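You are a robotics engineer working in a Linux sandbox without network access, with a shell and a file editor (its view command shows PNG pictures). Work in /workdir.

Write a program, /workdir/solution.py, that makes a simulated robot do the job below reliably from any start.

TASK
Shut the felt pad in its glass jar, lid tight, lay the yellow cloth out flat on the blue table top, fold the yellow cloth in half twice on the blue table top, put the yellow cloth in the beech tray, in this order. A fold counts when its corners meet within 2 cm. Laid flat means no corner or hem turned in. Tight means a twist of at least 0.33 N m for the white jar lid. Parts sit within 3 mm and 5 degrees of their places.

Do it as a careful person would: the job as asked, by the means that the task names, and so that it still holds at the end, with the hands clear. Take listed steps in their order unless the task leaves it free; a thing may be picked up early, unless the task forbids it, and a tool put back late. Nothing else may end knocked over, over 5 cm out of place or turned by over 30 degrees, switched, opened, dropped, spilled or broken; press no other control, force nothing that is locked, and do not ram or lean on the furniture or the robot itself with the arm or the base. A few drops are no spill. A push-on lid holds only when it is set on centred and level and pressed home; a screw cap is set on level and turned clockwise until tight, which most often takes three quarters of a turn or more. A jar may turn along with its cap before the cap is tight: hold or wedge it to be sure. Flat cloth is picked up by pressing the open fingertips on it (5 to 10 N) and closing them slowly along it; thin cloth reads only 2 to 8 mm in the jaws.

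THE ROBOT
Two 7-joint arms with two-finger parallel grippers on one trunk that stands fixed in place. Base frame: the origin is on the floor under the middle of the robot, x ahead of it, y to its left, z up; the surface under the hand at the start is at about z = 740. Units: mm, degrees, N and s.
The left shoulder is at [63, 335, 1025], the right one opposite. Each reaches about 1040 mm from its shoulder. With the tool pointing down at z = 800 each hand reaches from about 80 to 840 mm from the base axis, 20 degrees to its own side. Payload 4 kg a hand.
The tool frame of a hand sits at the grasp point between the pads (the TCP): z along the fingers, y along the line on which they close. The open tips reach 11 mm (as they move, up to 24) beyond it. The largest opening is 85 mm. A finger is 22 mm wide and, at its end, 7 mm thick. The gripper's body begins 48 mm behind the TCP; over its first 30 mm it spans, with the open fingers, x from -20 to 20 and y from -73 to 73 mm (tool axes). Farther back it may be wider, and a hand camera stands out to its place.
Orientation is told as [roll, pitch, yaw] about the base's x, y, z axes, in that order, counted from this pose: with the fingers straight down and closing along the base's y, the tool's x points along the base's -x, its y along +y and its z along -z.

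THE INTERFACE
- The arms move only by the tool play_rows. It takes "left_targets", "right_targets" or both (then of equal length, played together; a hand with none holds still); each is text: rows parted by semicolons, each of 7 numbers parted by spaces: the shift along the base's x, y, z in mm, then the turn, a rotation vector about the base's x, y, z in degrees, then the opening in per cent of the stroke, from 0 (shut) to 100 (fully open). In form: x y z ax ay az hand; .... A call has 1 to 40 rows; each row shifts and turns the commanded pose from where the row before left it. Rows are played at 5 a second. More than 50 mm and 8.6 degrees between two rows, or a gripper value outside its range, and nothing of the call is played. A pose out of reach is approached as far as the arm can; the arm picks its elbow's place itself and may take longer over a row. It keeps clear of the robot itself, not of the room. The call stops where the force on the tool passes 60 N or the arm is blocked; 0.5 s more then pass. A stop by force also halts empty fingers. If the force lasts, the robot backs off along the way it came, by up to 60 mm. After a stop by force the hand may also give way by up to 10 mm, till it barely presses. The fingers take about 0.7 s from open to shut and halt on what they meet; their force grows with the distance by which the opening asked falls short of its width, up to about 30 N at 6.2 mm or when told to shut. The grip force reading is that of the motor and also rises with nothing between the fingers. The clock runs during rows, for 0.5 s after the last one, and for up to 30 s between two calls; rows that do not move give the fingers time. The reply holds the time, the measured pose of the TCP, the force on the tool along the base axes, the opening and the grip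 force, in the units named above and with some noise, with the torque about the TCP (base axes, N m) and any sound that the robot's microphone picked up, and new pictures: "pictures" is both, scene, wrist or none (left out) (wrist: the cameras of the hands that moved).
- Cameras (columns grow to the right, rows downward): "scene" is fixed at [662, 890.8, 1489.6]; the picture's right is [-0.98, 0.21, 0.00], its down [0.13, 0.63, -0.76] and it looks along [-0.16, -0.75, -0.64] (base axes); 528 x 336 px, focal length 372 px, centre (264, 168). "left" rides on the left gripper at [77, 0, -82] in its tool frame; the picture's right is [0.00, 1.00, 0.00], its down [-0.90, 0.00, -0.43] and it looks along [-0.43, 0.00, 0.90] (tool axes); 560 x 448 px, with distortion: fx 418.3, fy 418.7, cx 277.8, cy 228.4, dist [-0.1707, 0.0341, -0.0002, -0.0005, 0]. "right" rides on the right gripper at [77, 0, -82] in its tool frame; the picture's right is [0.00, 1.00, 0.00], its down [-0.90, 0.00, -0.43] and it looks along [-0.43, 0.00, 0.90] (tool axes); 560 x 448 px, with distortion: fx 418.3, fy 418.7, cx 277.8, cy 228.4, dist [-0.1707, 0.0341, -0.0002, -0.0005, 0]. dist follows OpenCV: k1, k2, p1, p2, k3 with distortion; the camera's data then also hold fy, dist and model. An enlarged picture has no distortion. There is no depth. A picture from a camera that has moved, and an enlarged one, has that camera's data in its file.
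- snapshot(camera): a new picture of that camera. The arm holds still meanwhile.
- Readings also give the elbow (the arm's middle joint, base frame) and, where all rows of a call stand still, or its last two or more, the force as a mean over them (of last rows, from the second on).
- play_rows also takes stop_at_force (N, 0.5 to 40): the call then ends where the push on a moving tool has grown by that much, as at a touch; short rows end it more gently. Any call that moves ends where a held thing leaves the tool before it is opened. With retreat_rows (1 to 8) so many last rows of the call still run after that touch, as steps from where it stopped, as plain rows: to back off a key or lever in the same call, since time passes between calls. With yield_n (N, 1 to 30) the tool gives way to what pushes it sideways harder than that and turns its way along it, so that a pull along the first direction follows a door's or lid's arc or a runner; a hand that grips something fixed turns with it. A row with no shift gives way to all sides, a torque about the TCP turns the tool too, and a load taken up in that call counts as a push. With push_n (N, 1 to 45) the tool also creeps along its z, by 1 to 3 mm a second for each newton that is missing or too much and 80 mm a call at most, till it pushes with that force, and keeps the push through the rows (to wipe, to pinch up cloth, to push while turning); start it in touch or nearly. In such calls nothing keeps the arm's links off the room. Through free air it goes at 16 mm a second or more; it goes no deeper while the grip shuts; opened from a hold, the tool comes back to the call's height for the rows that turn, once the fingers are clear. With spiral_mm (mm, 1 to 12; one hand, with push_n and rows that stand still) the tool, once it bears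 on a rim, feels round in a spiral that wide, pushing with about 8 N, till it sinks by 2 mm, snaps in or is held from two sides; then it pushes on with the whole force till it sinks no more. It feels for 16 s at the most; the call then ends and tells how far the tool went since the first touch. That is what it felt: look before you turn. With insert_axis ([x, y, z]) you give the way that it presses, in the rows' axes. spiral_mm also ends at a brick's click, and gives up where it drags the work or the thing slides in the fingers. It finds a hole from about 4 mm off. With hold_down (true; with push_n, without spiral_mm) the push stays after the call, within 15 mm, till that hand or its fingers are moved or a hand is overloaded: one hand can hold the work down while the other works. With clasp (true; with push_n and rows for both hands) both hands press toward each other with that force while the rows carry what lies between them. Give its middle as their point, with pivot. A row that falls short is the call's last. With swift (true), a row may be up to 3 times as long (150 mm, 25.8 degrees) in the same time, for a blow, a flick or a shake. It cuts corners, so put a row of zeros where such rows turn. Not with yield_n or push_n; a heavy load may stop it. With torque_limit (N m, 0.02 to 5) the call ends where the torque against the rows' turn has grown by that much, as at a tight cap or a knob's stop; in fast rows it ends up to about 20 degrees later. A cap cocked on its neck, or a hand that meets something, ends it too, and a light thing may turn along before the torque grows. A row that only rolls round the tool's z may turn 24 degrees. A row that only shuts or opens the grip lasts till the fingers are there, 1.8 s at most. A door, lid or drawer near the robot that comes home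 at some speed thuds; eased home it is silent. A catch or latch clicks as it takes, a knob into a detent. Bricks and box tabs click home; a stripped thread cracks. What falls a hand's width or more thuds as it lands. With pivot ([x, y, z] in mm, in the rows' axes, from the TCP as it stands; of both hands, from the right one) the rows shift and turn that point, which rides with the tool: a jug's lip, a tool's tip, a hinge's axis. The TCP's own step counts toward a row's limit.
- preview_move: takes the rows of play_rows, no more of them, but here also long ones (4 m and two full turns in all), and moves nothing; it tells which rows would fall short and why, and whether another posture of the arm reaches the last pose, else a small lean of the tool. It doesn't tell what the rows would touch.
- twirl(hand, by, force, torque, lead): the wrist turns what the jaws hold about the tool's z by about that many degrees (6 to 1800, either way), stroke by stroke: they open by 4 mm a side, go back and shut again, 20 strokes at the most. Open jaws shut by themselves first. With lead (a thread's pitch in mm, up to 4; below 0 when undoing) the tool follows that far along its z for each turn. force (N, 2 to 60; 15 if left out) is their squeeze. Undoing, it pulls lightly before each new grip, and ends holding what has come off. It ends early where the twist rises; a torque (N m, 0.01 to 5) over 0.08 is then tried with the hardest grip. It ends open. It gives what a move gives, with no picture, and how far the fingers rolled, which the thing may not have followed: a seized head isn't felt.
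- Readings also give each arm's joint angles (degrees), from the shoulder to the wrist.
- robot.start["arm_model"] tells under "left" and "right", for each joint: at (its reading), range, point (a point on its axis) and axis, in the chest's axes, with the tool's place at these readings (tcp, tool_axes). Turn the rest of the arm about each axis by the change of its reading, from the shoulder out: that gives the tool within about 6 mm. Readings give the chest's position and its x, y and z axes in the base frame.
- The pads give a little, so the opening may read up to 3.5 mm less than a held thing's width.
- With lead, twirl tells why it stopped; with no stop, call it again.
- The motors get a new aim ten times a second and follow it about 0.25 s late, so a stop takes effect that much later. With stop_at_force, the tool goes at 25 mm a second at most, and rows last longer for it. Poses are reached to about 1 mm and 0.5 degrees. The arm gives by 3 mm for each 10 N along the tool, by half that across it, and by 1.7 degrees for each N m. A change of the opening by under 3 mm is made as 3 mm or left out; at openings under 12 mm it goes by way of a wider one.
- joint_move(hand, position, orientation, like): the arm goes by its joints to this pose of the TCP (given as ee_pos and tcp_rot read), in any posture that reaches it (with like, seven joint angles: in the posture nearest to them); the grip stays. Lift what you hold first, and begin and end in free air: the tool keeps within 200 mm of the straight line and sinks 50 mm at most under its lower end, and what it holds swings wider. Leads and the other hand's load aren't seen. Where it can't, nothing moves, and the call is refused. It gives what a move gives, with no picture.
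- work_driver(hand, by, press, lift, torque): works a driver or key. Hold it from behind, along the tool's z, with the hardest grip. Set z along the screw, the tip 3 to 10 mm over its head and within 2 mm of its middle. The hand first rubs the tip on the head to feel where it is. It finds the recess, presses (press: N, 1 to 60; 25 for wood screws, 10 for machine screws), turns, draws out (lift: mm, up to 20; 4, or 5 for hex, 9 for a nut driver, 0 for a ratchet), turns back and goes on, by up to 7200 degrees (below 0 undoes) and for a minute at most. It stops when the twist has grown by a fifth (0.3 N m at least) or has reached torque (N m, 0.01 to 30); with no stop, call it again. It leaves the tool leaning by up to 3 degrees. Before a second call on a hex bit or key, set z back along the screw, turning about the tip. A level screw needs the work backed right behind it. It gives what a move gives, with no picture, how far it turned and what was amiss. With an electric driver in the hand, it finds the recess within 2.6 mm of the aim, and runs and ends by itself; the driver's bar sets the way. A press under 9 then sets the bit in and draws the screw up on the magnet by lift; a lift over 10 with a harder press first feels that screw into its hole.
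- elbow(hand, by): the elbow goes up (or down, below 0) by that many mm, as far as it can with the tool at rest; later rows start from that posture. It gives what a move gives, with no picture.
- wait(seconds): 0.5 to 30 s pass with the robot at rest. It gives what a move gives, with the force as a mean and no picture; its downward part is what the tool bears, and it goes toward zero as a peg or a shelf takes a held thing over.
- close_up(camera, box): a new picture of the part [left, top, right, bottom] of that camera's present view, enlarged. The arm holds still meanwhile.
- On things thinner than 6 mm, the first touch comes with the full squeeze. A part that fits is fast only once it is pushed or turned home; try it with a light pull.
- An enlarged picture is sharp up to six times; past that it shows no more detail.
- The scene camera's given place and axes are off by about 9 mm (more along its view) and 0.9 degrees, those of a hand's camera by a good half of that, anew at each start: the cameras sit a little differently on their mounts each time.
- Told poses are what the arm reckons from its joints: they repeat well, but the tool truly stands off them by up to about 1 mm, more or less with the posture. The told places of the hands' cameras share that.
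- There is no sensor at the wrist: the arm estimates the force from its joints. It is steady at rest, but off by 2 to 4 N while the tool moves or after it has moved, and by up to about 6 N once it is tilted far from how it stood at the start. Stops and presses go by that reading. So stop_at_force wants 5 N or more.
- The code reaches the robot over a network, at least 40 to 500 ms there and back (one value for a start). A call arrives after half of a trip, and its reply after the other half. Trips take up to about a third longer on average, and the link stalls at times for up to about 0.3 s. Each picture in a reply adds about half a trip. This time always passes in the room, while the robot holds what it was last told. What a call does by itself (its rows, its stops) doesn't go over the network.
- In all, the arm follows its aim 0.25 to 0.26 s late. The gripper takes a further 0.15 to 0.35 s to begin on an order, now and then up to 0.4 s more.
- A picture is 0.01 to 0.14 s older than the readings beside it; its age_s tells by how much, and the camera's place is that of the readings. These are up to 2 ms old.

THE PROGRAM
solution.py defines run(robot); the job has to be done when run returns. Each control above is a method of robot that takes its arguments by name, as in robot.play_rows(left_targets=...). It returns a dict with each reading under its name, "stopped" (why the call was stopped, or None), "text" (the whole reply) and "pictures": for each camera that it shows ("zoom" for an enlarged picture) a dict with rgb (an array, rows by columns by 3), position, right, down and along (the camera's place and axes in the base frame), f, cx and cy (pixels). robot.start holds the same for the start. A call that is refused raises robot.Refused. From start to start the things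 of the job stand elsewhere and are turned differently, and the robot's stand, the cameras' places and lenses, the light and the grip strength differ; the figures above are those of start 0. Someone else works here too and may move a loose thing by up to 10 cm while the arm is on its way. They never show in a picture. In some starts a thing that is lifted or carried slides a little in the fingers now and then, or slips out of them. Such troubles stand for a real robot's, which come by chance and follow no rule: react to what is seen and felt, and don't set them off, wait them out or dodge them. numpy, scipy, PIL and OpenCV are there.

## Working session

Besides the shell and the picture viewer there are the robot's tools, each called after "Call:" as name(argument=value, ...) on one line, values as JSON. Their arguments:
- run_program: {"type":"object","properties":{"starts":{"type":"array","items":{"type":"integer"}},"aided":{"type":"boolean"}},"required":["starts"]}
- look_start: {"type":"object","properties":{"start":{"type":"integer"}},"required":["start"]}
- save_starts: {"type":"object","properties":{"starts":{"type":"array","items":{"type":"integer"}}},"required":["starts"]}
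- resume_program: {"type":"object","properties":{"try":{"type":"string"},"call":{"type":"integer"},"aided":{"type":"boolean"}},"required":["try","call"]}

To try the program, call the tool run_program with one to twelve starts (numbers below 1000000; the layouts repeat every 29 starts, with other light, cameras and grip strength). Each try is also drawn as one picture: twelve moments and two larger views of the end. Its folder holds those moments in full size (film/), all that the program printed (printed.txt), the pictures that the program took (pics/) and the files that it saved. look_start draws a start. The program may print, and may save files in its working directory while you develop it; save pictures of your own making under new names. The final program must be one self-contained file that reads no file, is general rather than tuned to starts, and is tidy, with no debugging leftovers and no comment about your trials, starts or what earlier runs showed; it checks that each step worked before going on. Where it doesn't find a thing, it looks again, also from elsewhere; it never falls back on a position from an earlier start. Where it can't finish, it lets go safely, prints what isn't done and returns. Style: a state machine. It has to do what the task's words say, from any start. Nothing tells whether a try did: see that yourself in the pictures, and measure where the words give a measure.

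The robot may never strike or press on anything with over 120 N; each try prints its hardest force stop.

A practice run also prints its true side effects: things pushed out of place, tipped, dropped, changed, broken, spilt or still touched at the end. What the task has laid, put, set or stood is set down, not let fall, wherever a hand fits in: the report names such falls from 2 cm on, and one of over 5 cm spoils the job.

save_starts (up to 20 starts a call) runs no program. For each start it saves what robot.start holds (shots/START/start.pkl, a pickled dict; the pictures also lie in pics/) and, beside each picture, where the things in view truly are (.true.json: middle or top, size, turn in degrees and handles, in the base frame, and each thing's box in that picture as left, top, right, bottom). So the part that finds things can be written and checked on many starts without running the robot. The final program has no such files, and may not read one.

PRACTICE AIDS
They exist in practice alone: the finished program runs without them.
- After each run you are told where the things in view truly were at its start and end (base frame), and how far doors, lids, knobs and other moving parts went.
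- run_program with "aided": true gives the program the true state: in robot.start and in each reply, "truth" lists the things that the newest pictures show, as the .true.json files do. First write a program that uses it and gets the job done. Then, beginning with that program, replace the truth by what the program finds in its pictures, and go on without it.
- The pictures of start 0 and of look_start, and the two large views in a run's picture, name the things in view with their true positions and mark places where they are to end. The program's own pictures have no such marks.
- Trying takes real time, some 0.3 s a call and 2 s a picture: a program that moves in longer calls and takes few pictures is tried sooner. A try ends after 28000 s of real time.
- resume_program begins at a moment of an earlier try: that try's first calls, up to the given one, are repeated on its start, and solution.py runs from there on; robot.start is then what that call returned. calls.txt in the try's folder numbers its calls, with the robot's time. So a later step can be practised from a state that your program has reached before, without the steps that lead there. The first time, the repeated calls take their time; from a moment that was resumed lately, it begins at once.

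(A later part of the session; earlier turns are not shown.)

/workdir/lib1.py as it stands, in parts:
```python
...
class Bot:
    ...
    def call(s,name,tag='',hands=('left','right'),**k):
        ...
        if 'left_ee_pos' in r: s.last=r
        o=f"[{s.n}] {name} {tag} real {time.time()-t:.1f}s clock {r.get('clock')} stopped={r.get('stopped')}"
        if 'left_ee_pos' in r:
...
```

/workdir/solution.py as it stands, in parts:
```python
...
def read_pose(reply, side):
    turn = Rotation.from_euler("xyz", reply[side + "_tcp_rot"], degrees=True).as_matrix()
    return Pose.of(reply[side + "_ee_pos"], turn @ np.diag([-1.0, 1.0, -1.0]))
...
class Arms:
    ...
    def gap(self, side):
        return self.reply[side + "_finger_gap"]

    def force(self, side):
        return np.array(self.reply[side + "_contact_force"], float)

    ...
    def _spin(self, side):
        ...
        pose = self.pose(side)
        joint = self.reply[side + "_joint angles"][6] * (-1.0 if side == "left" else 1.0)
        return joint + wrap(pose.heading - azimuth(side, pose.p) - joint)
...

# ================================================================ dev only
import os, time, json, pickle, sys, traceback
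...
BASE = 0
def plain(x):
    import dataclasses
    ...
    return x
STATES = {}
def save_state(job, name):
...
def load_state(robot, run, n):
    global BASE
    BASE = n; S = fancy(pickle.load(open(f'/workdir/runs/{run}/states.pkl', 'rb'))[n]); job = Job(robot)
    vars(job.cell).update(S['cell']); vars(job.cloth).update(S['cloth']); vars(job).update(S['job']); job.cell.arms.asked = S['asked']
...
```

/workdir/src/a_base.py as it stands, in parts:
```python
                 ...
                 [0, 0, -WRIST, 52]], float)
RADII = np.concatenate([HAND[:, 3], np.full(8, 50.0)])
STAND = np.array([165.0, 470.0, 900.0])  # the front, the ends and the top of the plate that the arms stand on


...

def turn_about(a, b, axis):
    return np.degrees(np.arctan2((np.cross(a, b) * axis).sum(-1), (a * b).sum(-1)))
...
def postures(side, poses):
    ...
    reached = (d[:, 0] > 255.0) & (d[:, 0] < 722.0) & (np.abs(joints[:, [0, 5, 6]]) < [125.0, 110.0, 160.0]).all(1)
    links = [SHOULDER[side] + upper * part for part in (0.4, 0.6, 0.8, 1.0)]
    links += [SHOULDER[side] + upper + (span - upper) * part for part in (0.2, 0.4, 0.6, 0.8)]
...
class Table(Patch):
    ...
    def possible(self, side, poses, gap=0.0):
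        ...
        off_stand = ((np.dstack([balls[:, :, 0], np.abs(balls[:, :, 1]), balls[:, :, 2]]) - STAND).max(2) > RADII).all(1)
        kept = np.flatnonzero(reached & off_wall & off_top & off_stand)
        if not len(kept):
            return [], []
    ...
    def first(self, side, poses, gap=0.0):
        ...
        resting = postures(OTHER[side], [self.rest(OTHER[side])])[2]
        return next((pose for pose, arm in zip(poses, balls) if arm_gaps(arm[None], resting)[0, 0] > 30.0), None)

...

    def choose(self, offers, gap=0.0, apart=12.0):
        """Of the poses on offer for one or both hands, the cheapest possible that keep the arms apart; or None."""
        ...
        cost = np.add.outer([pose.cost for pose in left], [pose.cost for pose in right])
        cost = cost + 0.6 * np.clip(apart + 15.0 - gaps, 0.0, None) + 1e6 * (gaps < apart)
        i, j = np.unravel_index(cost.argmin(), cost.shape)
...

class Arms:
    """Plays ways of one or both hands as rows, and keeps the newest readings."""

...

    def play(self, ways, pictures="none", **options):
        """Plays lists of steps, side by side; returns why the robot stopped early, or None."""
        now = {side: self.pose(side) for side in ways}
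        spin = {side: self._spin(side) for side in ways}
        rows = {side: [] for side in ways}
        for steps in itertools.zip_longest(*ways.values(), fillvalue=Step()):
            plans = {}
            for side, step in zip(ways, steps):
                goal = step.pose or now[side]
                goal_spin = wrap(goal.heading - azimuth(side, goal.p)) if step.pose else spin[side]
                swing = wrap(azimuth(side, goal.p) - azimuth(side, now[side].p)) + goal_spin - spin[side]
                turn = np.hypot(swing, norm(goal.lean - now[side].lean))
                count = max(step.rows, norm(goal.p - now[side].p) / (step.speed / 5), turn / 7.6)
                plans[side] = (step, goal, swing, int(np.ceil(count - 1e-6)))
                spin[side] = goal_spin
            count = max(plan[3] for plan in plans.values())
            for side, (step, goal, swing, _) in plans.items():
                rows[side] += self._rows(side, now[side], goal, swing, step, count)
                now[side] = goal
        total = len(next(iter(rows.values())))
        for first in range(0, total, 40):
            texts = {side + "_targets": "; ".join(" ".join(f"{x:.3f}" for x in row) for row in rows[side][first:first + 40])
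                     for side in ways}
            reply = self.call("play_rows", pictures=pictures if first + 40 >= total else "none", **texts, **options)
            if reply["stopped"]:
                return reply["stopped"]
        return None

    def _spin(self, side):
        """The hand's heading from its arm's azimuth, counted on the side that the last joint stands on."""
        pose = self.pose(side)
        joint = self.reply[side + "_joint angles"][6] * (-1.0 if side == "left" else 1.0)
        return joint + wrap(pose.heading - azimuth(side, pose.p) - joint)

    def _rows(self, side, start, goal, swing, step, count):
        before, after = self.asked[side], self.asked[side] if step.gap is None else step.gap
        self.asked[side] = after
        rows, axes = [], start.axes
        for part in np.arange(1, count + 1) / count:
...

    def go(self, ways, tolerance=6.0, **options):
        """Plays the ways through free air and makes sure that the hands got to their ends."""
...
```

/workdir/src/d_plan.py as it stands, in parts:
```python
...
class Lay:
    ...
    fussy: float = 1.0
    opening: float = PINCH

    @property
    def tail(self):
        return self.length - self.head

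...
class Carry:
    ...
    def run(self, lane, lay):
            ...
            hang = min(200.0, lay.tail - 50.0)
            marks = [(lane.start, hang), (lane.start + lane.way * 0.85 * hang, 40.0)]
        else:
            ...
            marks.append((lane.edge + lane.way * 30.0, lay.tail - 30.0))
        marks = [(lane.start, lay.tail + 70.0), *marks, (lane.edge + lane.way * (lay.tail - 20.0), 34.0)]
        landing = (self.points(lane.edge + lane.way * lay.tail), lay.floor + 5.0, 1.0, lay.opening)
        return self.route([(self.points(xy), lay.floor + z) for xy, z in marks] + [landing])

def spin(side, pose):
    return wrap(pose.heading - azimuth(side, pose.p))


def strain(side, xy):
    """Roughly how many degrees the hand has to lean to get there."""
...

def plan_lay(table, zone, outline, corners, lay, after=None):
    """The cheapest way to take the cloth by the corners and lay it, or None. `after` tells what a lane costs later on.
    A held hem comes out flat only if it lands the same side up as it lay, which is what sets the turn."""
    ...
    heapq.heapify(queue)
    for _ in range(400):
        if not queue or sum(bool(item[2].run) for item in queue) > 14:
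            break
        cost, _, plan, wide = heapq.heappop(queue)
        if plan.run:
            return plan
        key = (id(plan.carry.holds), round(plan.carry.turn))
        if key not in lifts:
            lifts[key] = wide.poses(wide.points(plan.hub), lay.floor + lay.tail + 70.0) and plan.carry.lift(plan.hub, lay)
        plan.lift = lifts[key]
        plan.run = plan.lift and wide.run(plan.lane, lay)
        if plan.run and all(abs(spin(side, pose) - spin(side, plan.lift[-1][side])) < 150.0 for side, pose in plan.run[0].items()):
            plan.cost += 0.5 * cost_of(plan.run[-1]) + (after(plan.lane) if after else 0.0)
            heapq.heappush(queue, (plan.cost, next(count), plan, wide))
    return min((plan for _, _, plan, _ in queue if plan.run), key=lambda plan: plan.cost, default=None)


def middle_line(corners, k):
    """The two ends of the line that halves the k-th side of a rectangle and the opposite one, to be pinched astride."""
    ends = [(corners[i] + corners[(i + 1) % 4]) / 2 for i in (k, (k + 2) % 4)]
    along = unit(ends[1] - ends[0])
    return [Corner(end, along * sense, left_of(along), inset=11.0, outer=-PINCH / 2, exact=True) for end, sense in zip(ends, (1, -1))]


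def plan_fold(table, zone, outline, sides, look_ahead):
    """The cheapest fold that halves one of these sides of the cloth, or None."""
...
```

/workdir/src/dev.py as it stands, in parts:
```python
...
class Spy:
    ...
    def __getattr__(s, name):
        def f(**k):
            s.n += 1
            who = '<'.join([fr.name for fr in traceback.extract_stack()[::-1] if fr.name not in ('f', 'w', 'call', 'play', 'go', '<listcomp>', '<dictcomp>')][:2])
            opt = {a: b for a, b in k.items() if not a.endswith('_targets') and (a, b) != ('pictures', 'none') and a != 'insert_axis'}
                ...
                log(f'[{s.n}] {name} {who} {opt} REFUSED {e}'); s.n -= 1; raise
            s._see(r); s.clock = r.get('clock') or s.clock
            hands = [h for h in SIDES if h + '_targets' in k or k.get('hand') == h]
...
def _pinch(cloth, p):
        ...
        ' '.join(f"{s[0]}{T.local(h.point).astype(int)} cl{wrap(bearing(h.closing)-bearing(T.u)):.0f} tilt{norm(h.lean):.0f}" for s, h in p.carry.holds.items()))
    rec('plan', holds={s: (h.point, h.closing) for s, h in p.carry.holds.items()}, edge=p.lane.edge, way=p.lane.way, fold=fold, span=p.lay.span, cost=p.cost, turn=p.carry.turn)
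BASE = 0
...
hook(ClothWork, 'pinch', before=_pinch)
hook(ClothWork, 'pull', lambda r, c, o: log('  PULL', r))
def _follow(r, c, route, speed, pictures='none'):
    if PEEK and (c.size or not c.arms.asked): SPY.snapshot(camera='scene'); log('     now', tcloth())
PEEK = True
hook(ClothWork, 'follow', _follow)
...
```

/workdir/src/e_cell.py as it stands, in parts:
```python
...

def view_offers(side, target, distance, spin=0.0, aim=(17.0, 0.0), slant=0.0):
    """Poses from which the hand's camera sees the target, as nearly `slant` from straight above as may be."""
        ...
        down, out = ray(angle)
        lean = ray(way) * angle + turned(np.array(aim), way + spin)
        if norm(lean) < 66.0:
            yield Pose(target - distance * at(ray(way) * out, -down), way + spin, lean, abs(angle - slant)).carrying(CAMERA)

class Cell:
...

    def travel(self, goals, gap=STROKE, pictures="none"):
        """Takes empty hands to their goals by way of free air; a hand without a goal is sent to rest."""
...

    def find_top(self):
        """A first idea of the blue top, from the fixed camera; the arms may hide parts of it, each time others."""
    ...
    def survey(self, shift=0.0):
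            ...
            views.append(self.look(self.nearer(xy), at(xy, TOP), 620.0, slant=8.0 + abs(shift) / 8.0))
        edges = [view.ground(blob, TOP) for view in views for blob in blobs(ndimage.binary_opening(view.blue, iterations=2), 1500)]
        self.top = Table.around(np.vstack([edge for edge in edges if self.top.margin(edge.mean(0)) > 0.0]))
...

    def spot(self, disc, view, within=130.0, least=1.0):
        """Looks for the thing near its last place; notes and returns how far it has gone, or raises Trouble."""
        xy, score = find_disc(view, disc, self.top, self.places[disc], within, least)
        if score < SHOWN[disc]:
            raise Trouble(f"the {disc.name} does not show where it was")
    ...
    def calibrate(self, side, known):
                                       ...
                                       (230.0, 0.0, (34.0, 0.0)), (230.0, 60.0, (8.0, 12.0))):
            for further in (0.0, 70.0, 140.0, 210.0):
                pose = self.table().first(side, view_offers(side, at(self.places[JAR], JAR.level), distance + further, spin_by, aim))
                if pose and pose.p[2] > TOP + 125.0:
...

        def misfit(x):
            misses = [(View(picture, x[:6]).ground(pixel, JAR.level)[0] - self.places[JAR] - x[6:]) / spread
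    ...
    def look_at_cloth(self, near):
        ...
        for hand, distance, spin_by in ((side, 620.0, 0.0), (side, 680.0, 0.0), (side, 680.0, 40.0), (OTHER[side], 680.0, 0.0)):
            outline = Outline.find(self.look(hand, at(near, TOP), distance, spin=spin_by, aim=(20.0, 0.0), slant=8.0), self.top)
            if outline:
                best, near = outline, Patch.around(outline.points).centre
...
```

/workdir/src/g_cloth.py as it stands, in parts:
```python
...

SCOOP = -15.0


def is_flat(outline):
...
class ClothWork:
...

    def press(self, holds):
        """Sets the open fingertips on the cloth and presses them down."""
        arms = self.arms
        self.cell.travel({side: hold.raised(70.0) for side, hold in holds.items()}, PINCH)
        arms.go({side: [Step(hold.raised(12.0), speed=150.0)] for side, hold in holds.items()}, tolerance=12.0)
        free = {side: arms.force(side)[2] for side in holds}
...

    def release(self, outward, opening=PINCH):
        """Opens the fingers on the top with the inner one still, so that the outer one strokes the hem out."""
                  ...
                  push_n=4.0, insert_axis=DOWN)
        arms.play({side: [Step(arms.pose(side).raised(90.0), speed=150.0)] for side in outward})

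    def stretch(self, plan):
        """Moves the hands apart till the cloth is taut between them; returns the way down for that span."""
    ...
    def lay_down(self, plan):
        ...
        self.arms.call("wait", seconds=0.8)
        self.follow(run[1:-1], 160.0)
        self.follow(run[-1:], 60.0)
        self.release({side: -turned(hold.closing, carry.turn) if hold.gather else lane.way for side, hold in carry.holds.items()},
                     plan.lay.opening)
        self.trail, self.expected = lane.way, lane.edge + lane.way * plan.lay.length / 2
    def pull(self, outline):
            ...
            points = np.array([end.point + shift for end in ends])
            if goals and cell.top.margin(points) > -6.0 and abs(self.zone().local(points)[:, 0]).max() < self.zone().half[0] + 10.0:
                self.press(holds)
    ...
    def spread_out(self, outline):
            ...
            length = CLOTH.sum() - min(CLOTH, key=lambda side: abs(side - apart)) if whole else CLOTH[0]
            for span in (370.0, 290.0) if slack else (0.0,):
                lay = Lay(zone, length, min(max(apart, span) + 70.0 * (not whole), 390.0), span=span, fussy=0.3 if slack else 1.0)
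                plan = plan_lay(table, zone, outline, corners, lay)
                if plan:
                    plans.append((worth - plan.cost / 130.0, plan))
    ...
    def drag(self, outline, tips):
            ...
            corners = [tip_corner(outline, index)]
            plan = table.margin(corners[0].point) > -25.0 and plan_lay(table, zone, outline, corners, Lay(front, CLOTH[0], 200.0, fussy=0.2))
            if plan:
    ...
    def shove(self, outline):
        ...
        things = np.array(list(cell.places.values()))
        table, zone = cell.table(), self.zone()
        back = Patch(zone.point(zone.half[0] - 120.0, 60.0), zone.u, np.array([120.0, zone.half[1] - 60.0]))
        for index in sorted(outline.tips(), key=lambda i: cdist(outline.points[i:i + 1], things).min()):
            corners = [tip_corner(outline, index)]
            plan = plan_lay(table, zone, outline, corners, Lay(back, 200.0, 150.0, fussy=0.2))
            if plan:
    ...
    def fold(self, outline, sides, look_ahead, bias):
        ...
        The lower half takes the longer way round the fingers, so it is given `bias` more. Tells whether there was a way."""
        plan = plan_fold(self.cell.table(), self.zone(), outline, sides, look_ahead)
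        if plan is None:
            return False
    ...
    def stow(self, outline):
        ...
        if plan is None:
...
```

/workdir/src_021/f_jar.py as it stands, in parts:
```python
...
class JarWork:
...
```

```bash
cd /workdir && cp -r src src_025 && cat > /tmp/e1.py <<'EOF'
import sys; sys.path.insert(0,'/workdir/tools')
from ed import *
A='a_base.py'
sub(A,'''RADII = np.concatenate([HAND[:, 3], np.full(8, 50.0)])
STAND = np.array([165.0, 470.0, 900.0])  # the front, the ends and the top of the plate that the arms stand on
''','''RADII = np.concatenate([HAND[:, 3], [76.0], np.full(9, 60.0)])  # with those round the shoulder and the links
STAND = np.array([165.0, 470.0, 890.0])  # the front, the ends and the top of the plate that the arms stand on
POST = 45.0  # the room to be left round the robot's middle
''')
sub(A,"for part in (0.4, 0.6, 0.8, 1.0)]","for part in (0.0, 0.2, 0.4, 0.6, 0.8, 1.0)]")
sub(A,'''        kept = np.flatnonzero(reached & off_wall & off_top & off_stand)
''','''        off_post = (np.linalg.norm(balls[:, :, :2], axis=2) > RADII + POST).all(1)
        kept = np.flatnonzero(reached & off_wall & off_top & off_stand & off_post)
''')
sub(A,"arm_gaps(arm[None], resting)[0, 0] > 30.0), None)","arm_gaps(arm[None], resting)[0, 0] > 20.0), None)")
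sub(A,"np.clip(apart + 15.0 - gaps, 0.0, None)","np.clip(apart + 30.0 - gaps, 0.0, None)")
between(A,'    def play(self, ways, pictures="none", **options):','    def _spin(self, side):','''    def play(self, ways, pictures="none", **options):
        """Plays lists of steps, side by side; returns why the robot stopped early, or None."""
        rows = self._rows(ways)
        self.asked.update({side: rows[side][-1][-1] for side in ways})
        total = len(next(iter(rows.values())))
        for first in range(0, total, 40):
            reply = self.call("play_rows", pictures=pictures if first + 40 >= total else "none",
                              **targets(rows, slice(first, first + 40)), **options)
            if reply["stopped"]:
                return reply["stopped"]
        return None

    def can_play(self, ways):
        """Asks the robot whether its arms could go these ways from where they stand."""
        try:
            return "fall short" not in self.call("preview_move", **targets(self._rows(ways, coarse=True), slice(40)))["text"]
        except Trouble:
            return False

    def _rows(self, ways, coarse=False):
        now = {side: (self.pose(side), self._spin(side), self.asked[side]) for side in ways}
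        rows = {side: [] for side in ways}
        for steps in itertools.zip_longest(*ways.values(), fillvalue=Step()):
            stretches, count = {}, 1
            for side, step in zip(ways, steps):
                start, start_spin, gap = now[side]
                goal = step.pose or start
                now[side] = (goal, spin(side, goal) if step.pose else start_spin, gap if step.gap is None else step.gap)
                swing = wrap(azimuth(side, goal.p) - azimuth(side, start.p)) + now[side][1] - start_spin
                turn = np.hypot(swing, norm(goal.lean - start.lean))
                wanted = turn / 45.0 if coarse else max(step.rows, norm(goal.p - start.p) / (step.speed / 5), turn / 7.6)
                count = max(count, int(np.ceil(wanted - 1e-6)))
                stretches[side] = (start, goal, swing, gap if step.ramp else now[side][2], now[side][2])
            for side in ways:
                rows[side] += rows_between(*stretches[side], count)
        return rows

''')
between(A,'    def _rows(self, side, start, goal, swing, step, count):','    def go(self','')
sub(A,'''class Arms:
''','''def rows_between(start, goal, swing, first_gap, last_gap, count):
    """Rows of shift, turn and opening (mm) from one pose to another, the heading changing by `swing`."""
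    rows, axes = [], start.axes
    for part in np.arange(1, count + 1) / count:
        tool = Pose(goal.p, start.heading + swing * part, start.lean + (goal.lean - start.lean) * part).axes
        rows.append([*(goal.p - start.p) / count, *Rotation.from_matrix(tool @ axes.T).as_rotvec(degrees=True),
                     first_gap + (last_gap - first_gap) * part])
        axes = tool
    return rows


def targets(rows, part):
    """A part of each hand's rows as the robot takes them."""
    def text(row):
        return " ".join(f"{x:.3f}" for x in (*row[:6], np.clip(100.0 * row[6] / STROKE, 0.0, 100.0)))

    return {side + "_targets": "; ".join(map(text, rows[side][part])) for side in rows}


class Arms:
''')
sub('d_plan.py','''def spin(side, pose):
    return wrap(pose.heading - azimuth(side, pose.p))


''','')
sub(A,'''def turn_about(a''','''def spin(side, pose):
    return wrap(pose.heading - azimuth(side, pose.p))


def turn_about(a''')
sub(A,"return joint + wrap(pose.heading - azimuth(side, pose.p) - joint)","return joint + wrap(spin(side, pose) - joint)")
sub(A,'''    def choose(self, offers''','''    def way(self, start, goal, gap=STROKE):
        """The steps from one pose to another by way of free air."""
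        return [Step(self.clear(start)), Step(self.clear(goal), gap), Step(goal)]

    def choose(self, offers''')
E='e_cell.py'
between(E,'    def travel(self','    def find_top','''    def away(self, side):
        return norm(self.arms.pose(side).p - self.top.rest(side).p) > 20.0

    def retire(self, sides=SIDES):
        """Takes these hands to rest: together, or else one by one, if need be by the joints."""
        arms = self.arms
        ways = {side: self.top.way(arms.pose(side), self.top.rest(side)) for side in sides if self.away(side)}
        if ways and arms.can_play(ways):
            return arms.go(ways, tolerance=15.0)
        for side in sorted(ways, key=lambda side: not arms.can_play({side: ways[side]})):
            if arms.can_play({side: ways[side]}):
                arms.go({side: ways[side]}, tolerance=15.0)
            else:
                arms.swing(side, self.top.rest(side))

    def travel(self, goals, gap=STROKE, pictures="none"):
        """Takes empty hands to their goals, and any other to rest. Tells whether there was a way."""
        for _ in range(2):
            ways = {side: self.top.way(self.arms.pose(side), goals.get(side) or self.top.rest(side), gap) + [Step(rows=2)]
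                    for side in SIDES if side in goals or self.away(side)}
            if self.arms.can_play(ways):
                self.arms.go(ways, pictures=pictures)
                return True
            self.retire()
        return False

    def look(self, side, target, distance, **how):
        """The view of a hand's camera on the target from this far or a little more; None if the hand can't get there."""
        for further in (0.0, 70.0, 140.0, 210.0):
            pose = self.table().first(side, view_offers(side, target, distance + further, **how))
            if pose and pose.p[2] > TOP + 120.0 and self.travel({side: pose}, pictures="wrist"):
                return self.view(side)
        return None

''')
sub(E,'''        edges = [view.ground''','''        views = list(filter(None, views))
        if len(views) < 2:
            raise Trouble("the top can't be looked over")
        edges = [view.ground''')
sub(E,'''        xy, score = find_disc(view, disc, self.top, self.places[disc], within, least)
''','''        xy, score = find_disc(view, disc, self.top, self.places[disc]) if view else (None, 0.0)
''')
sub(E,"def spot(self, disc, view, within=130.0, least=1.0):","def spot(self, disc, view):")
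between(E,'            for further in (0.0, 70.0, 140.0, 210.0):\n                pose = self.table().first(side, view_offers(side, at(self.places[JAR]','        def misfit','''            view = self.look(side, at(self.places[JAR], JAR.level), distance, spin_by=spin_by, aim=aim)
            xy, score = find_disc(view, JAR, self.top, self.places[JAR], 40.0) if view else (None, 0.0)
            if score > SHOWN[JAR]:
                rim = at(xy, JAR.level)
                sights.append((view.picture, view.pixels(rim), 0.5 + norm(rim - view.position) / 700.0))

''')
sub(E,"def view_offers(side, target, distance, spin=0.0,","def view_offers(side, target, distance, spin_by=0.0,")
sub(E,"turned(np.array(aim), way + spin)","turned(np.array(aim), way + spin_by)")
sub(E,"way + spin, lean","way + spin_by, lean")
sub(E,'''            outline = Outline.find(self.look(hand, at(near, TOP), distance, spin=spin_by, aim=(20.0, 0.0), slant=8.0), self.top)
''','''            view = self.look(hand, at(near, TOP), distance, spin_by=spin_by, aim=(20.0, 0.0), slant=8.0)
            outline = view and Outline.find(view, self.top)
''')
F='f_jar.py'
sub(F,'''            if pose is None:
                raise Trouble(f"the {disc.name} can't be gripped where it is")
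            cell.travel({side: pose.raised(95.0)}, pictures="wrist")
''','''            if pose is None or not cell.travel({side: pose.raised(95.0)}, pictures="wrist"):
                raise Trouble(f"the {disc.name} can't be gripped where it is")
''')
between(F,'        cell.travel({side: on_lid.raised(130.0)','            if cell.spot(SHUT_JAR','''        before, over = cell.places[SHUT_JAR], on_lid.raised(130.0)
        cell.retire()
        arms.swing(holder, backed_off(hold).raised(110.0))
        try:
            arms.go({holder: [Step(backed_off(hold), STROKE, speed=150.0)]})
            arms.go({side: cell.top.way(arms.pose(side), over.shifted(at(-40.0 * ray(over.heading), 0.0))) + [Step(rows=2)]})
''')
sub(F,'''            arms.play({side: [Step(gap=STROKE, rows=4, ramp=True), Step(on_lid.raised(130.0), speed=150.0)]})
''','''            arms.play({side: [Step(gap=STROKE, rows=4, ramp=True), Step(cell.top.clear(arms.pose(side)).raised(50.0), speed=150.0)]})
            cell.retire([side])
''')
D='d_plan.py'
sub(D,"def plan_lay(table, zone, outline, corners, lay, after=None):","def plans_to_lay(table, zone, outline, corners, lay, after=None):")
sub(D,'''"""The cheapest way to take the cloth by the corners and lay it, or None. `after`''','''"""Ways to take the cloth by the corners and lay it, the cheapest first. `after`''')
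between(D,'    for _ in range(400):','def middle_line','''    for _ in range(400):
        if not queue:
            break
        ready = [item for item in queue if item[2].run]
        if len(ready) > 14:
            queue.remove(min(ready))
            heapq.heapify(queue)
            yield min(ready)[2]
            continue
        _, _, plan, wide = heapq.heappop(queue)
        if plan.run:
            yield plan
            continue
        key = (id(plan.carry.holds), round(plan.carry.turn))
        if key not in lifts:
            lifts[key] = wide.poses(wide.points(plan.hub), lay.floor + lay.tail + 70.0) and plan.carry.lift(plan.hub, lay)
        plan.lift = lifts[key]
        plan.run = plan.lift and wide.run(plan.lane, lay)
        if plan.run and all(abs(spin(side, pose) - spin(side, plan.lift[-1][side])) < 150.0 for side, pose in plan.run[0].items()):
            plan.cost += 0.5 * cost_of(plan.run[-1]) + (after(plan.lane) if after else 0.0)
            heapq.heappush(queue, (plan.cost, next(count), plan, wide))
    yield from (plan for _, _, plan, _ in sorted(queue) if plan.run)


''')
between(D,'def plan_fold(',None,'''def plans_to_fold(table, zone, outline, k, look_ahead):
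    """Ways to halve the k-th side of the cloth, the cheapest first; with a look ahead to the pinch for the next fold."""
    corners, costs = outline.corners(), {}
    lengths = sides_of(corners)
    length, width = lengths[[k, k - 2]].mean() / 2, lengths[[k - 1, k - 3]].mean()

    def next_pinch(lane):
        key = tuple(np.round(np.concatenate([lane.edge / 30.0, lane.way * 10.0])))
        if key not in costs:
            strip = Patch(lane.edge + lane.way * length / 2, left_of(lane.way), np.array([width, length]) / 2).corners
            costs[key] = min(map(cost_of, pinches(table, middle_line(strip, 0), Outline(strip), 3.0)), default=500.0)
        return costs[key]

    lay = Lay(zone, length, width, head=PINCH / 2)
    return plans_to_lay(table, zone, outline, middle_line(corners, k), lay, next_pinch if look_ahead else None)
''')
G='g_cloth.py'
sub(G,'''    def press(self, holds):''','''    def rehearse(self, route):
        """Whether the robot itself finds that the hands can go from rest along this route, and back."""
        cell, top = self.cell, self.cell.top
        cell.retire()
        return self.arms.can_play({side: top.way(self.arms.pose(side), first.raised(70.0), PINCH)
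                                   + [Step(poses[side]) for poses in route] + top.way(route[-1][side], top.rest(side))[:2]
                                   for side, first in route[0].items()})

    def pick(self, plans):
        """The first of the plans that passes its rehearsal, or None."""
        return next((plan for plan in itertools.islice(plans, 8)
                     if self.rehearse([plan.carry.holds, *plan.lift, *plan.run])), None)

    def plan(self, outline, corners, lay):
        return self.pick(plans_to_lay(self.cell.table(), self.zone(), outline, corners, lay))

    def press(self, holds):''')
sub(G,'''        self.cell.travel({side: hold.raised(70.0) for side, hold in holds.items()}, PINCH)
''','''        if not self.cell.travel({side: hold.raised(70.0) for side, hold in holds.items()}, PINCH):
            raise Trouble("the hands can't get to the cloth")
''')
sub(G,"plan = plan_lay(table, zone, outline, corners, lay)\n","plan = self.plan(outline, corners, lay)\n")
sub(G,"and plan_lay(table, zone, outline, corners, Lay(front","and self.plan(outline, corners, Lay(front")
sub(G,"plan = plan_lay(table, zone, outline, corners, Lay(back","plan = self.plan(outline, corners, Lay(back")
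sub(G,"        table, zone = cell.table(), self.zone()\n        back","        zone = self.zone()\n        back")
sub(G,"        plan = plan_fold(self.cell.table(), self.zone(), outline, sides, look_ahead)\n",
'''        plans = [plans_to_fold(self.cell.table(), self.zone(), outline, k, look_ahead) for k in sides]
        plan = self.pick(heapq.merge(*plans, key=lambda plan: plan.cost))
''')
sub(G,'''plan = plan_lay(cell.table(), self.zone(), outline, [middle],
                        Lay(''','''plan = self.plan(outline, [middle], Lay(''')
sub(G,"            if goals and cell.top.margin(points) > -6.0 and abs(self.zone().local(points)[:, 0]).max() < self.zone().half[0] + 10.0:",
"            if goals and cell.top.margin(points) > -6.0 and abs(self.zone().local(points)[:, 0]).max() < self.zone().half[0] + 10.0 and self.rehearse([holds, goals]):")
# landing variants (experiment)
sub(D,'''    opening: float = PINCH
''','''    opening: float = PINCH
    glide: float = 34.0
    back: float = 0.0
    smooth: float = 0.0
''')
sub(D,"(lane.start + lane.way * 0.85 * hang, 40.0)]","(lane.start + lane.way * 0.85 * hang, lay.glide + 6.0)]")
sub(D,'''(lane.edge + lane.way * (lay.tail - 20.0), 34.0)]
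        landing = (self.points(lane.edge + lane.way * lay.tail), ''','''(lane.edge + lane.way * (lay.tail - (20.0 if lay.glide < 40 else 10.0)), lay.glide)]
        if lay.back > 20:
            marks.append((lane.edge + lane.way * (lay.tail - 20.0), 27.0))
        landing = (self.points(lane.edge + lane.way * (lay.tail - lay.back)), ''')
sub(G,"def release(self, outward, opening=PINCH):","def release(self, outward, opening=PINCH, strokes=()):")
sub(G,'''        arms.play({side: [Step(arms.pose(side).raised(90.0), speed=150.0)] for side in outward})

    def stretch''','''        for stroke in strokes:
            arms.play({side: [Step(arms.pose(side).shifted(at(shift, 0.0)), speed=30.0), Step(rows=1)] for side, shift in stroke.items()},
                      push_n=6.0, insert_axis=DOWN)
        arms.play({side: [Step(arms.pose(side).raised(90.0), speed=150.0)] for side in outward})

    def stretch''')
sub(G,'''        self.follow(run[1:-1], 160.0)
        self.follow(run[-1:], 60.0)
''','''        slow = 2 if plan.lay.back > 20 else 1
        self.follow(run[1:-slow], 160.0)
        self.follow(run[-slow:], 60.0)
        middle = np.mean([pose.p[:2] for pose in run[-1].values()], axis=0)
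        across = left_of(lane.way)
        strokes = [{side: lane.way * plan.lay.back + across * np.sign(across @ (pose.p[:2] - middle)) * plan.lay.smooth
                    for side, pose in run[-1].items()}] if plan.lay.smooth else []
''')
sub(G,'''                     plan.lay.opening)''','''                     plan.lay.opening, strokes)''')
sub(G,'''            for span in (370.0, 290.0) if slack else (0.0,):
                lay = Lay(zone, length, min(max(apart, span) + 70.0 * (not whole), 390.0), span=span, fussy=0.3 if slack else 1.0)
''','''            for span in (370.0, 290.0) if slack else (378.0, 0.0) if whole and VARIANT["taut"] else (0.0,):
                lay = Lay(zone, length, min(max(apart, span) + 70.0 * (not whole), 390.0), span=span, fussy=0.3 if slack else 1.0,
                          **(VARIANT["lay"] if whole else {}))
''')
sub(G,"SCOOP = -15.0\n","SCOOP = -15.0\nVARIANT = dict(taut=True, lay={})\n")
V='dev.py'
sub(V,"if fr.name not in ('f', 'w', 'call', 'play', 'go',","if fr.name not in ('f', 'w', 'call', 'play', 'go', 'can_play', '<genexpr>',")
sub(V,'''            s._see(r); s.clock''','''            if name == 'preview_move':
                if 'fall short' in r['text']: log(f'[{s.n}] PREVIEW {who}', r['text'].replace('\\n', ' | ').replace('hand would fall short', '').replace('; another posture of the arm reaches the last pose', '')[:230])
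                return r
            s._see(r); s.clock''')
sub(V,"PEEK = True","PEEK = False")
sub(V,'''span=p.lay.span, cost=p.cost''','''span=p.lay.span, lay=(p.lay.glide, p.lay.back, p.lay.smooth), variant=VARIANT.get('name'), cost=p.cost''')
sub(V,"hook(ClothWork, 'pull',","hook(ClothWork, 'stretch', lambda r, c, p: log(f'  STRETCH {p.carry.span:.0f} -> {p.carry.span * p.carry.spread:.0f}'))\nhook(ClothWork, 'pull',")
EOF
python /tmp/e1.py && cat > src/exp5.py <<'EOF'

VARS = [dict(name='T', taut=True, lay={}), dict(name='TS', taut=True, lay=dict(glide=55., back=6., smooth=14.)),
        dict(name='BS', taut=False, lay=dict(glide=55., back=36., smooth=14.)), dict(name='TBS', taut=True, lay=dict(glide=55., back=36., smooth=14.))]
KV = [START]
def flatten(self):
    outline = self.cloth.look()
    KV[0] += 1; VARIANT.update(VARS[KV[0] % 4]); log('  VARIANT', VARIANT['name'])
    self.cloth.spread_out(outline)
    return "flatten"
Job.flatten = flatten
hook(Job, 'flatten', before=_state('flatten'))
STOP = lambda name, clock: clock > 800
EOF
tools/b.sh dev.py exp5.py; cat tools/v9.py | head -40
```

```text
1957 solution.py
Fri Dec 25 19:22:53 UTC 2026
import os; os.environ['SRC']='a_base.py b_view.py c_shape.py d_plan.py e_cell.py f_jar.py'
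exec(open('/workdir/tools/v0.py').read())
class R:
    start={}
for s in range(40):
    st=pickle.load(open(f'/workdir/shots/{s}/start.pkl','rb')); R.start=st; c=Cell(R); c.find_top(); T=ttable(s)
    out=f"{s} top err {T.local(c.top.centre).round()} {wrap(bearing(c.top.u)-bearing(T.u)):.0f} half {c.top.half.round()}"
    if s<29:
        L=LAY[str(s)]; c.top=replace(T,half=TOP_HALF); c.places={d:np.array(L[n]['centre'][:2],float) for d,n in((JAR,'glass jar'),(PAD,'felt pad'),(LID,'white jar lid'))}
        c.tray=Patch(T.point(330,0),T.u,TRAY_HALF); j=JarWork(c)
        out+=f" {j.hand} holding {bool(j.holding(c.places[JAR]))} grips "+str([(lambda p:p and round(norm(p.lean)))(j.grips(d,c.places[d],TILTS)) for d in (JAR,PAD,LID)])
    print(out)
```

```bash
cd /workdir && cat > tools/fake.py <<'EOF'
# a purely kinematic stand-in for the robot, for smoke tests of the planner on recorded outlines
import os,sys,pickle,time,glob,re
os.chdir('/tmp'); src=open('/workdir/solution.py').read(); exec(src.split('# ================================================================ dev only')[0])
exec(src[src.index('def plain(x)'):src.index('STATES = {}')])
np.set_printoptions(precision=1,suppress=True,linewidth=200)
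class Fake:
    Refused=KeyError
    def __init__(s): s.P={}; s.g={h:85. for h in SIDES}; s.n=0; s.pv=0; s.start={}
    def reply(s):
        r=dict(stopped=None,text='',pictures={})
        for h in SIDES:
            p,A=s.P[h]; r[h+'_ee_pos']=p; r[h+'_tcp_rot']=Rotation.from_matrix(A@np.diag([-1.,1,-1])).as_euler('xyz',degrees=True)
            r[h+'_finger_gap']=max(s.g[h],2.5); r[h+'_contact_force']=[0,0,8.]; r[h+'_joint angles']=postures(h,[Pose.of(p,A)])[1][0]
        return r
    def play_rows(s,**k):
        s.n+=1
        for h in SIDES:
            for row in k.get(h+'_targets','').split(';'):
                if row.strip():
                    x=np.array(row.split(),float); assert norm(x[:3])<50.01 and norm(x[3:6])<8.6,x
                    s.P[h]=(s.P[h][0]+x[:3],Rotation.from_rotvec(x[3:6],degrees=True).as_matrix()@s.P[h][1]); s.g[h]=x[6]*.85
        return s.reply()
    def preview_move(s,**k):
        s.pv+=1
        for t in k.values():
            x=np.array([r.split() for r in t.split(';')],float); s.most=np.maximum(getattr(s,'most',0),[len(x),np.linalg.norm(x[:,:3],axis=1).sum(),np.linalg.norm(x[:,3:6],axis=1).sum()])
        return dict(text='every row is in reach',stopped=None)
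    def wait(s,**k): return s.reply()
def cases(runs):
    for d in sorted(sum([glob.glob(f'/workdir/runs/{a}*' if 'start' not in a else f'/workdir/runs/{a}') for a in runs],[])):
        if not os.path.exists(d+'/rec.pkl'): continue
        S=pickle.load(open(d+'/states.pkl','rb'))
        for r in pickle.load(open(d+'/rec.pkl','rb')):
            if r['kind']!='look': continue
            st=fancy(S[max(n for n in S if n<=r['n'])]); R=Fake(); job=Job(R)
            vars(job.cell).update(st['cell']); vars(job.cloth).update(st['cloth']); vars(job).update(st['job'])
            R.P={h:(job.cell.top.rest(h).p,job.cell.top.rest(h).axes) for h in SIDES}; job.cell.arms.reply=R.reply()
            O=Outline(r['points']); job.cell.outline=O
            yield d.split('/')[-1],r,st['state'],job,O,R
if __name__=='__main__':
    for name,r,state,job,O,R in cases(sys.argv[1:]):
        t=time.time(); P=[]; f=job.cloth.pinch; job.cloth.pinch=lambda p:(P.append(p),f(p)); job.cloth.look=lambda:O
        try: nxt=getattr(job,state)()
        except Trouble as e: nxt='TROUBLE '+str(e)
        print(name,r['n'],state,f'{O.share:.2f}','->',nxt,[f'{p.carry.span:.0f}/{p.lay.span:.0f} c{p.cost:.0f} w{wrap(bearing(p.lane.way)-bearing(job.cell.top.u)):.0f}' for p in P],f'{time.time()-t:.1f}s',getattr(R,'most',None))
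EOF
python tools/fake.py 025_start24 025_start22 025_start4 025_start18; python tools/v9.py | head -29 | awk '{print $1,$(NF-5),$(NF-4)}' | tr '\n' ';'
```

```text
025_start18 77 flatten 0.28 -> flatten ['214/370 c94 w-90'] 4.5s [  21.  2831.5  393.2]
025_start18 95 flatten 0.34 -> flatten ['296/378 c125 w90'] 0.8s [  19.  3089.7  303.1]
025_start18 112 flatten 0.46 -> flatten ['280/378 c100 w-90'] 2.6s [  23.  2901.9  534.6]
025_start18 128 flatten 0.56 -> flatten ['309/378 c123 w90'] 2.8s [  19.  3130.1  258.7]
025_start18 143 flatten 0.97 -> flatten [] 0.1s [  15. 1558.  412.]
025_start18 152 flatten 1.02 -> second_fold ['354/0 c22 w90'] 3.3s [  18.  2088.8  238.4]
025_start18 168 second_fold 0.51 -> stow ['155/0 c36 w90'] 1.9s [  19.  2404.7  255.5]
025_start18 188 stow 0.26 -> None ['0/0 c69 w124'] 0.2s [  21.  2415.4  307.9]
025_start18 207 stow 0.27 -> TROUBLE the folded cloth can't be taken to the tray [] 0.0s None
025_start22 82 flatten 0.21 -> flatten ['167/370 c181 w-180'] 3.2s [  18.  3292.3  285.5]
025_start22 99 flatten 0.36 -> flatten ['267/0 c151 w0'] 1.0s [  22.  3193.1  552.6]
025_start22 114 flatten 0.71 -> flatten ['188/0 c140 w-180'] 2.6s [  19.  3342.4  283.8]
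025_start22 130 flatten 0.33 -> flatten ['168/370 c151 w0'] 3.6s [  22.  3218.6  390.8]
025_start22 147 flatten 0.51 -> flatten ['279/0 c180 w-180'] 1.8s [  18.  3249.4  315.4]
025_start22 164 flatten 0.98 -> flatten ['296/0 c129 w0'] 3.9s [  24.  3266.8  577.7]
025_start22 179 flatten 0.99 -> flatten ['314/378 c151 w-180'] 2.1s [  16.  3259.1  254. ]
025_start22 194 flatten 0.96 -> flatten ['317/378 c152 w-180'] 1.3s [  16.  3256.5  227.4]
025_start22 201 flatten 0.96 -> flatten ['323/378 c152 w-180'] 1.2s [  16.  3254.5  212. ]
025_start24 69 flatten 0.26 -> flatten ['182/370 c183 w-180'] 3.8s [  22.  3355.7  397.7]
025_start24 86 flatten 0.51 -> flatten ['334/378 c156 w0'] 1.3s [  18.  3302.5  346.1]
025_start24 101 flatten 0.93 -> flatten ['325/378 c160 w-180'] 4.6s [  21.  3373.6  378.3]
025_start24 117 flatten 0.97 -> flatten [] 0.1s [  15.  1954.9  440.5]
025_start24 125 flatten 1.01 -> second_fold ['334/0 c98 w90'] 1.9s [  21.  3006.1  431.6]
025_start24 141 second_fold 0.51 -> stow ['166/0 c87 w-180'] 2.5s [  16.  2840.1  164.8]
025_start24 165 stow 0.26 -> None ['0/0 c77 w169'] 0.3s [  17.  2589.1  209. ]
025_start24 183 stow 0.24 -> TROUBLE the folded cloth can't be taken to the tray [] 0.0s None
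025_start4 76 flatten 0.24 -> flatten ['116/370 c110 w-180'] 6.2s [  23.  3261.8  454.7]
025_start4 93 flatten 0.28 -> flatten ['248/0 c80 w-180'] 4.9s [  18.  3163.3  254. ]
025_start4 108 flatten 0.35 -> flatten ['129/0 c87 w0'] 1.4s [  18.  3179.1  258.6]
025_start4 123 flatten 0.37 -> flatten ['258/0 c119 w-180'] 2.7s [  19.  3068.   362.1]
025_start4 139 flatten 0.77 -> flatten ['272/0 c112 w0'] 2.3s [  20.  3299.1  453. ]
025_start4 151 flatten 0.77 -> flatten ['273/0 c117 w0'] 2.6s [  21.  3300.5  467.4]
025_start4 168 flatten 0.72 -> flatten ['289/378 c69 w0'] 1.9s [  22.  3168.5  554.8]
025_start4 184 flatten 0.90 -> flatten ['222/370 c85 w0'] 2.3s [  16.  3387.8  209.6]
025_start4 203 flatten 0.87 -> flatten ['311/378 c62 w-180'] 1.8s [  16.  3070.8  255.2]
0 holding True;1 holding True;2 holding True;3 holding True;4 holding False;5 holding False;6 holding True;7 holding True;8 holding True;9 holding True;10 holding False;11 holding True;12 holding True;13 holding True;14 holding True;15 holding False;16 holding True;17 holding True;18 holding True;19 holding True;20 holding True;21 holding False;22 holding False;23 holding True;24 holding True;25 holding True;26 holding True;27 holding True;28 holding True;
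```

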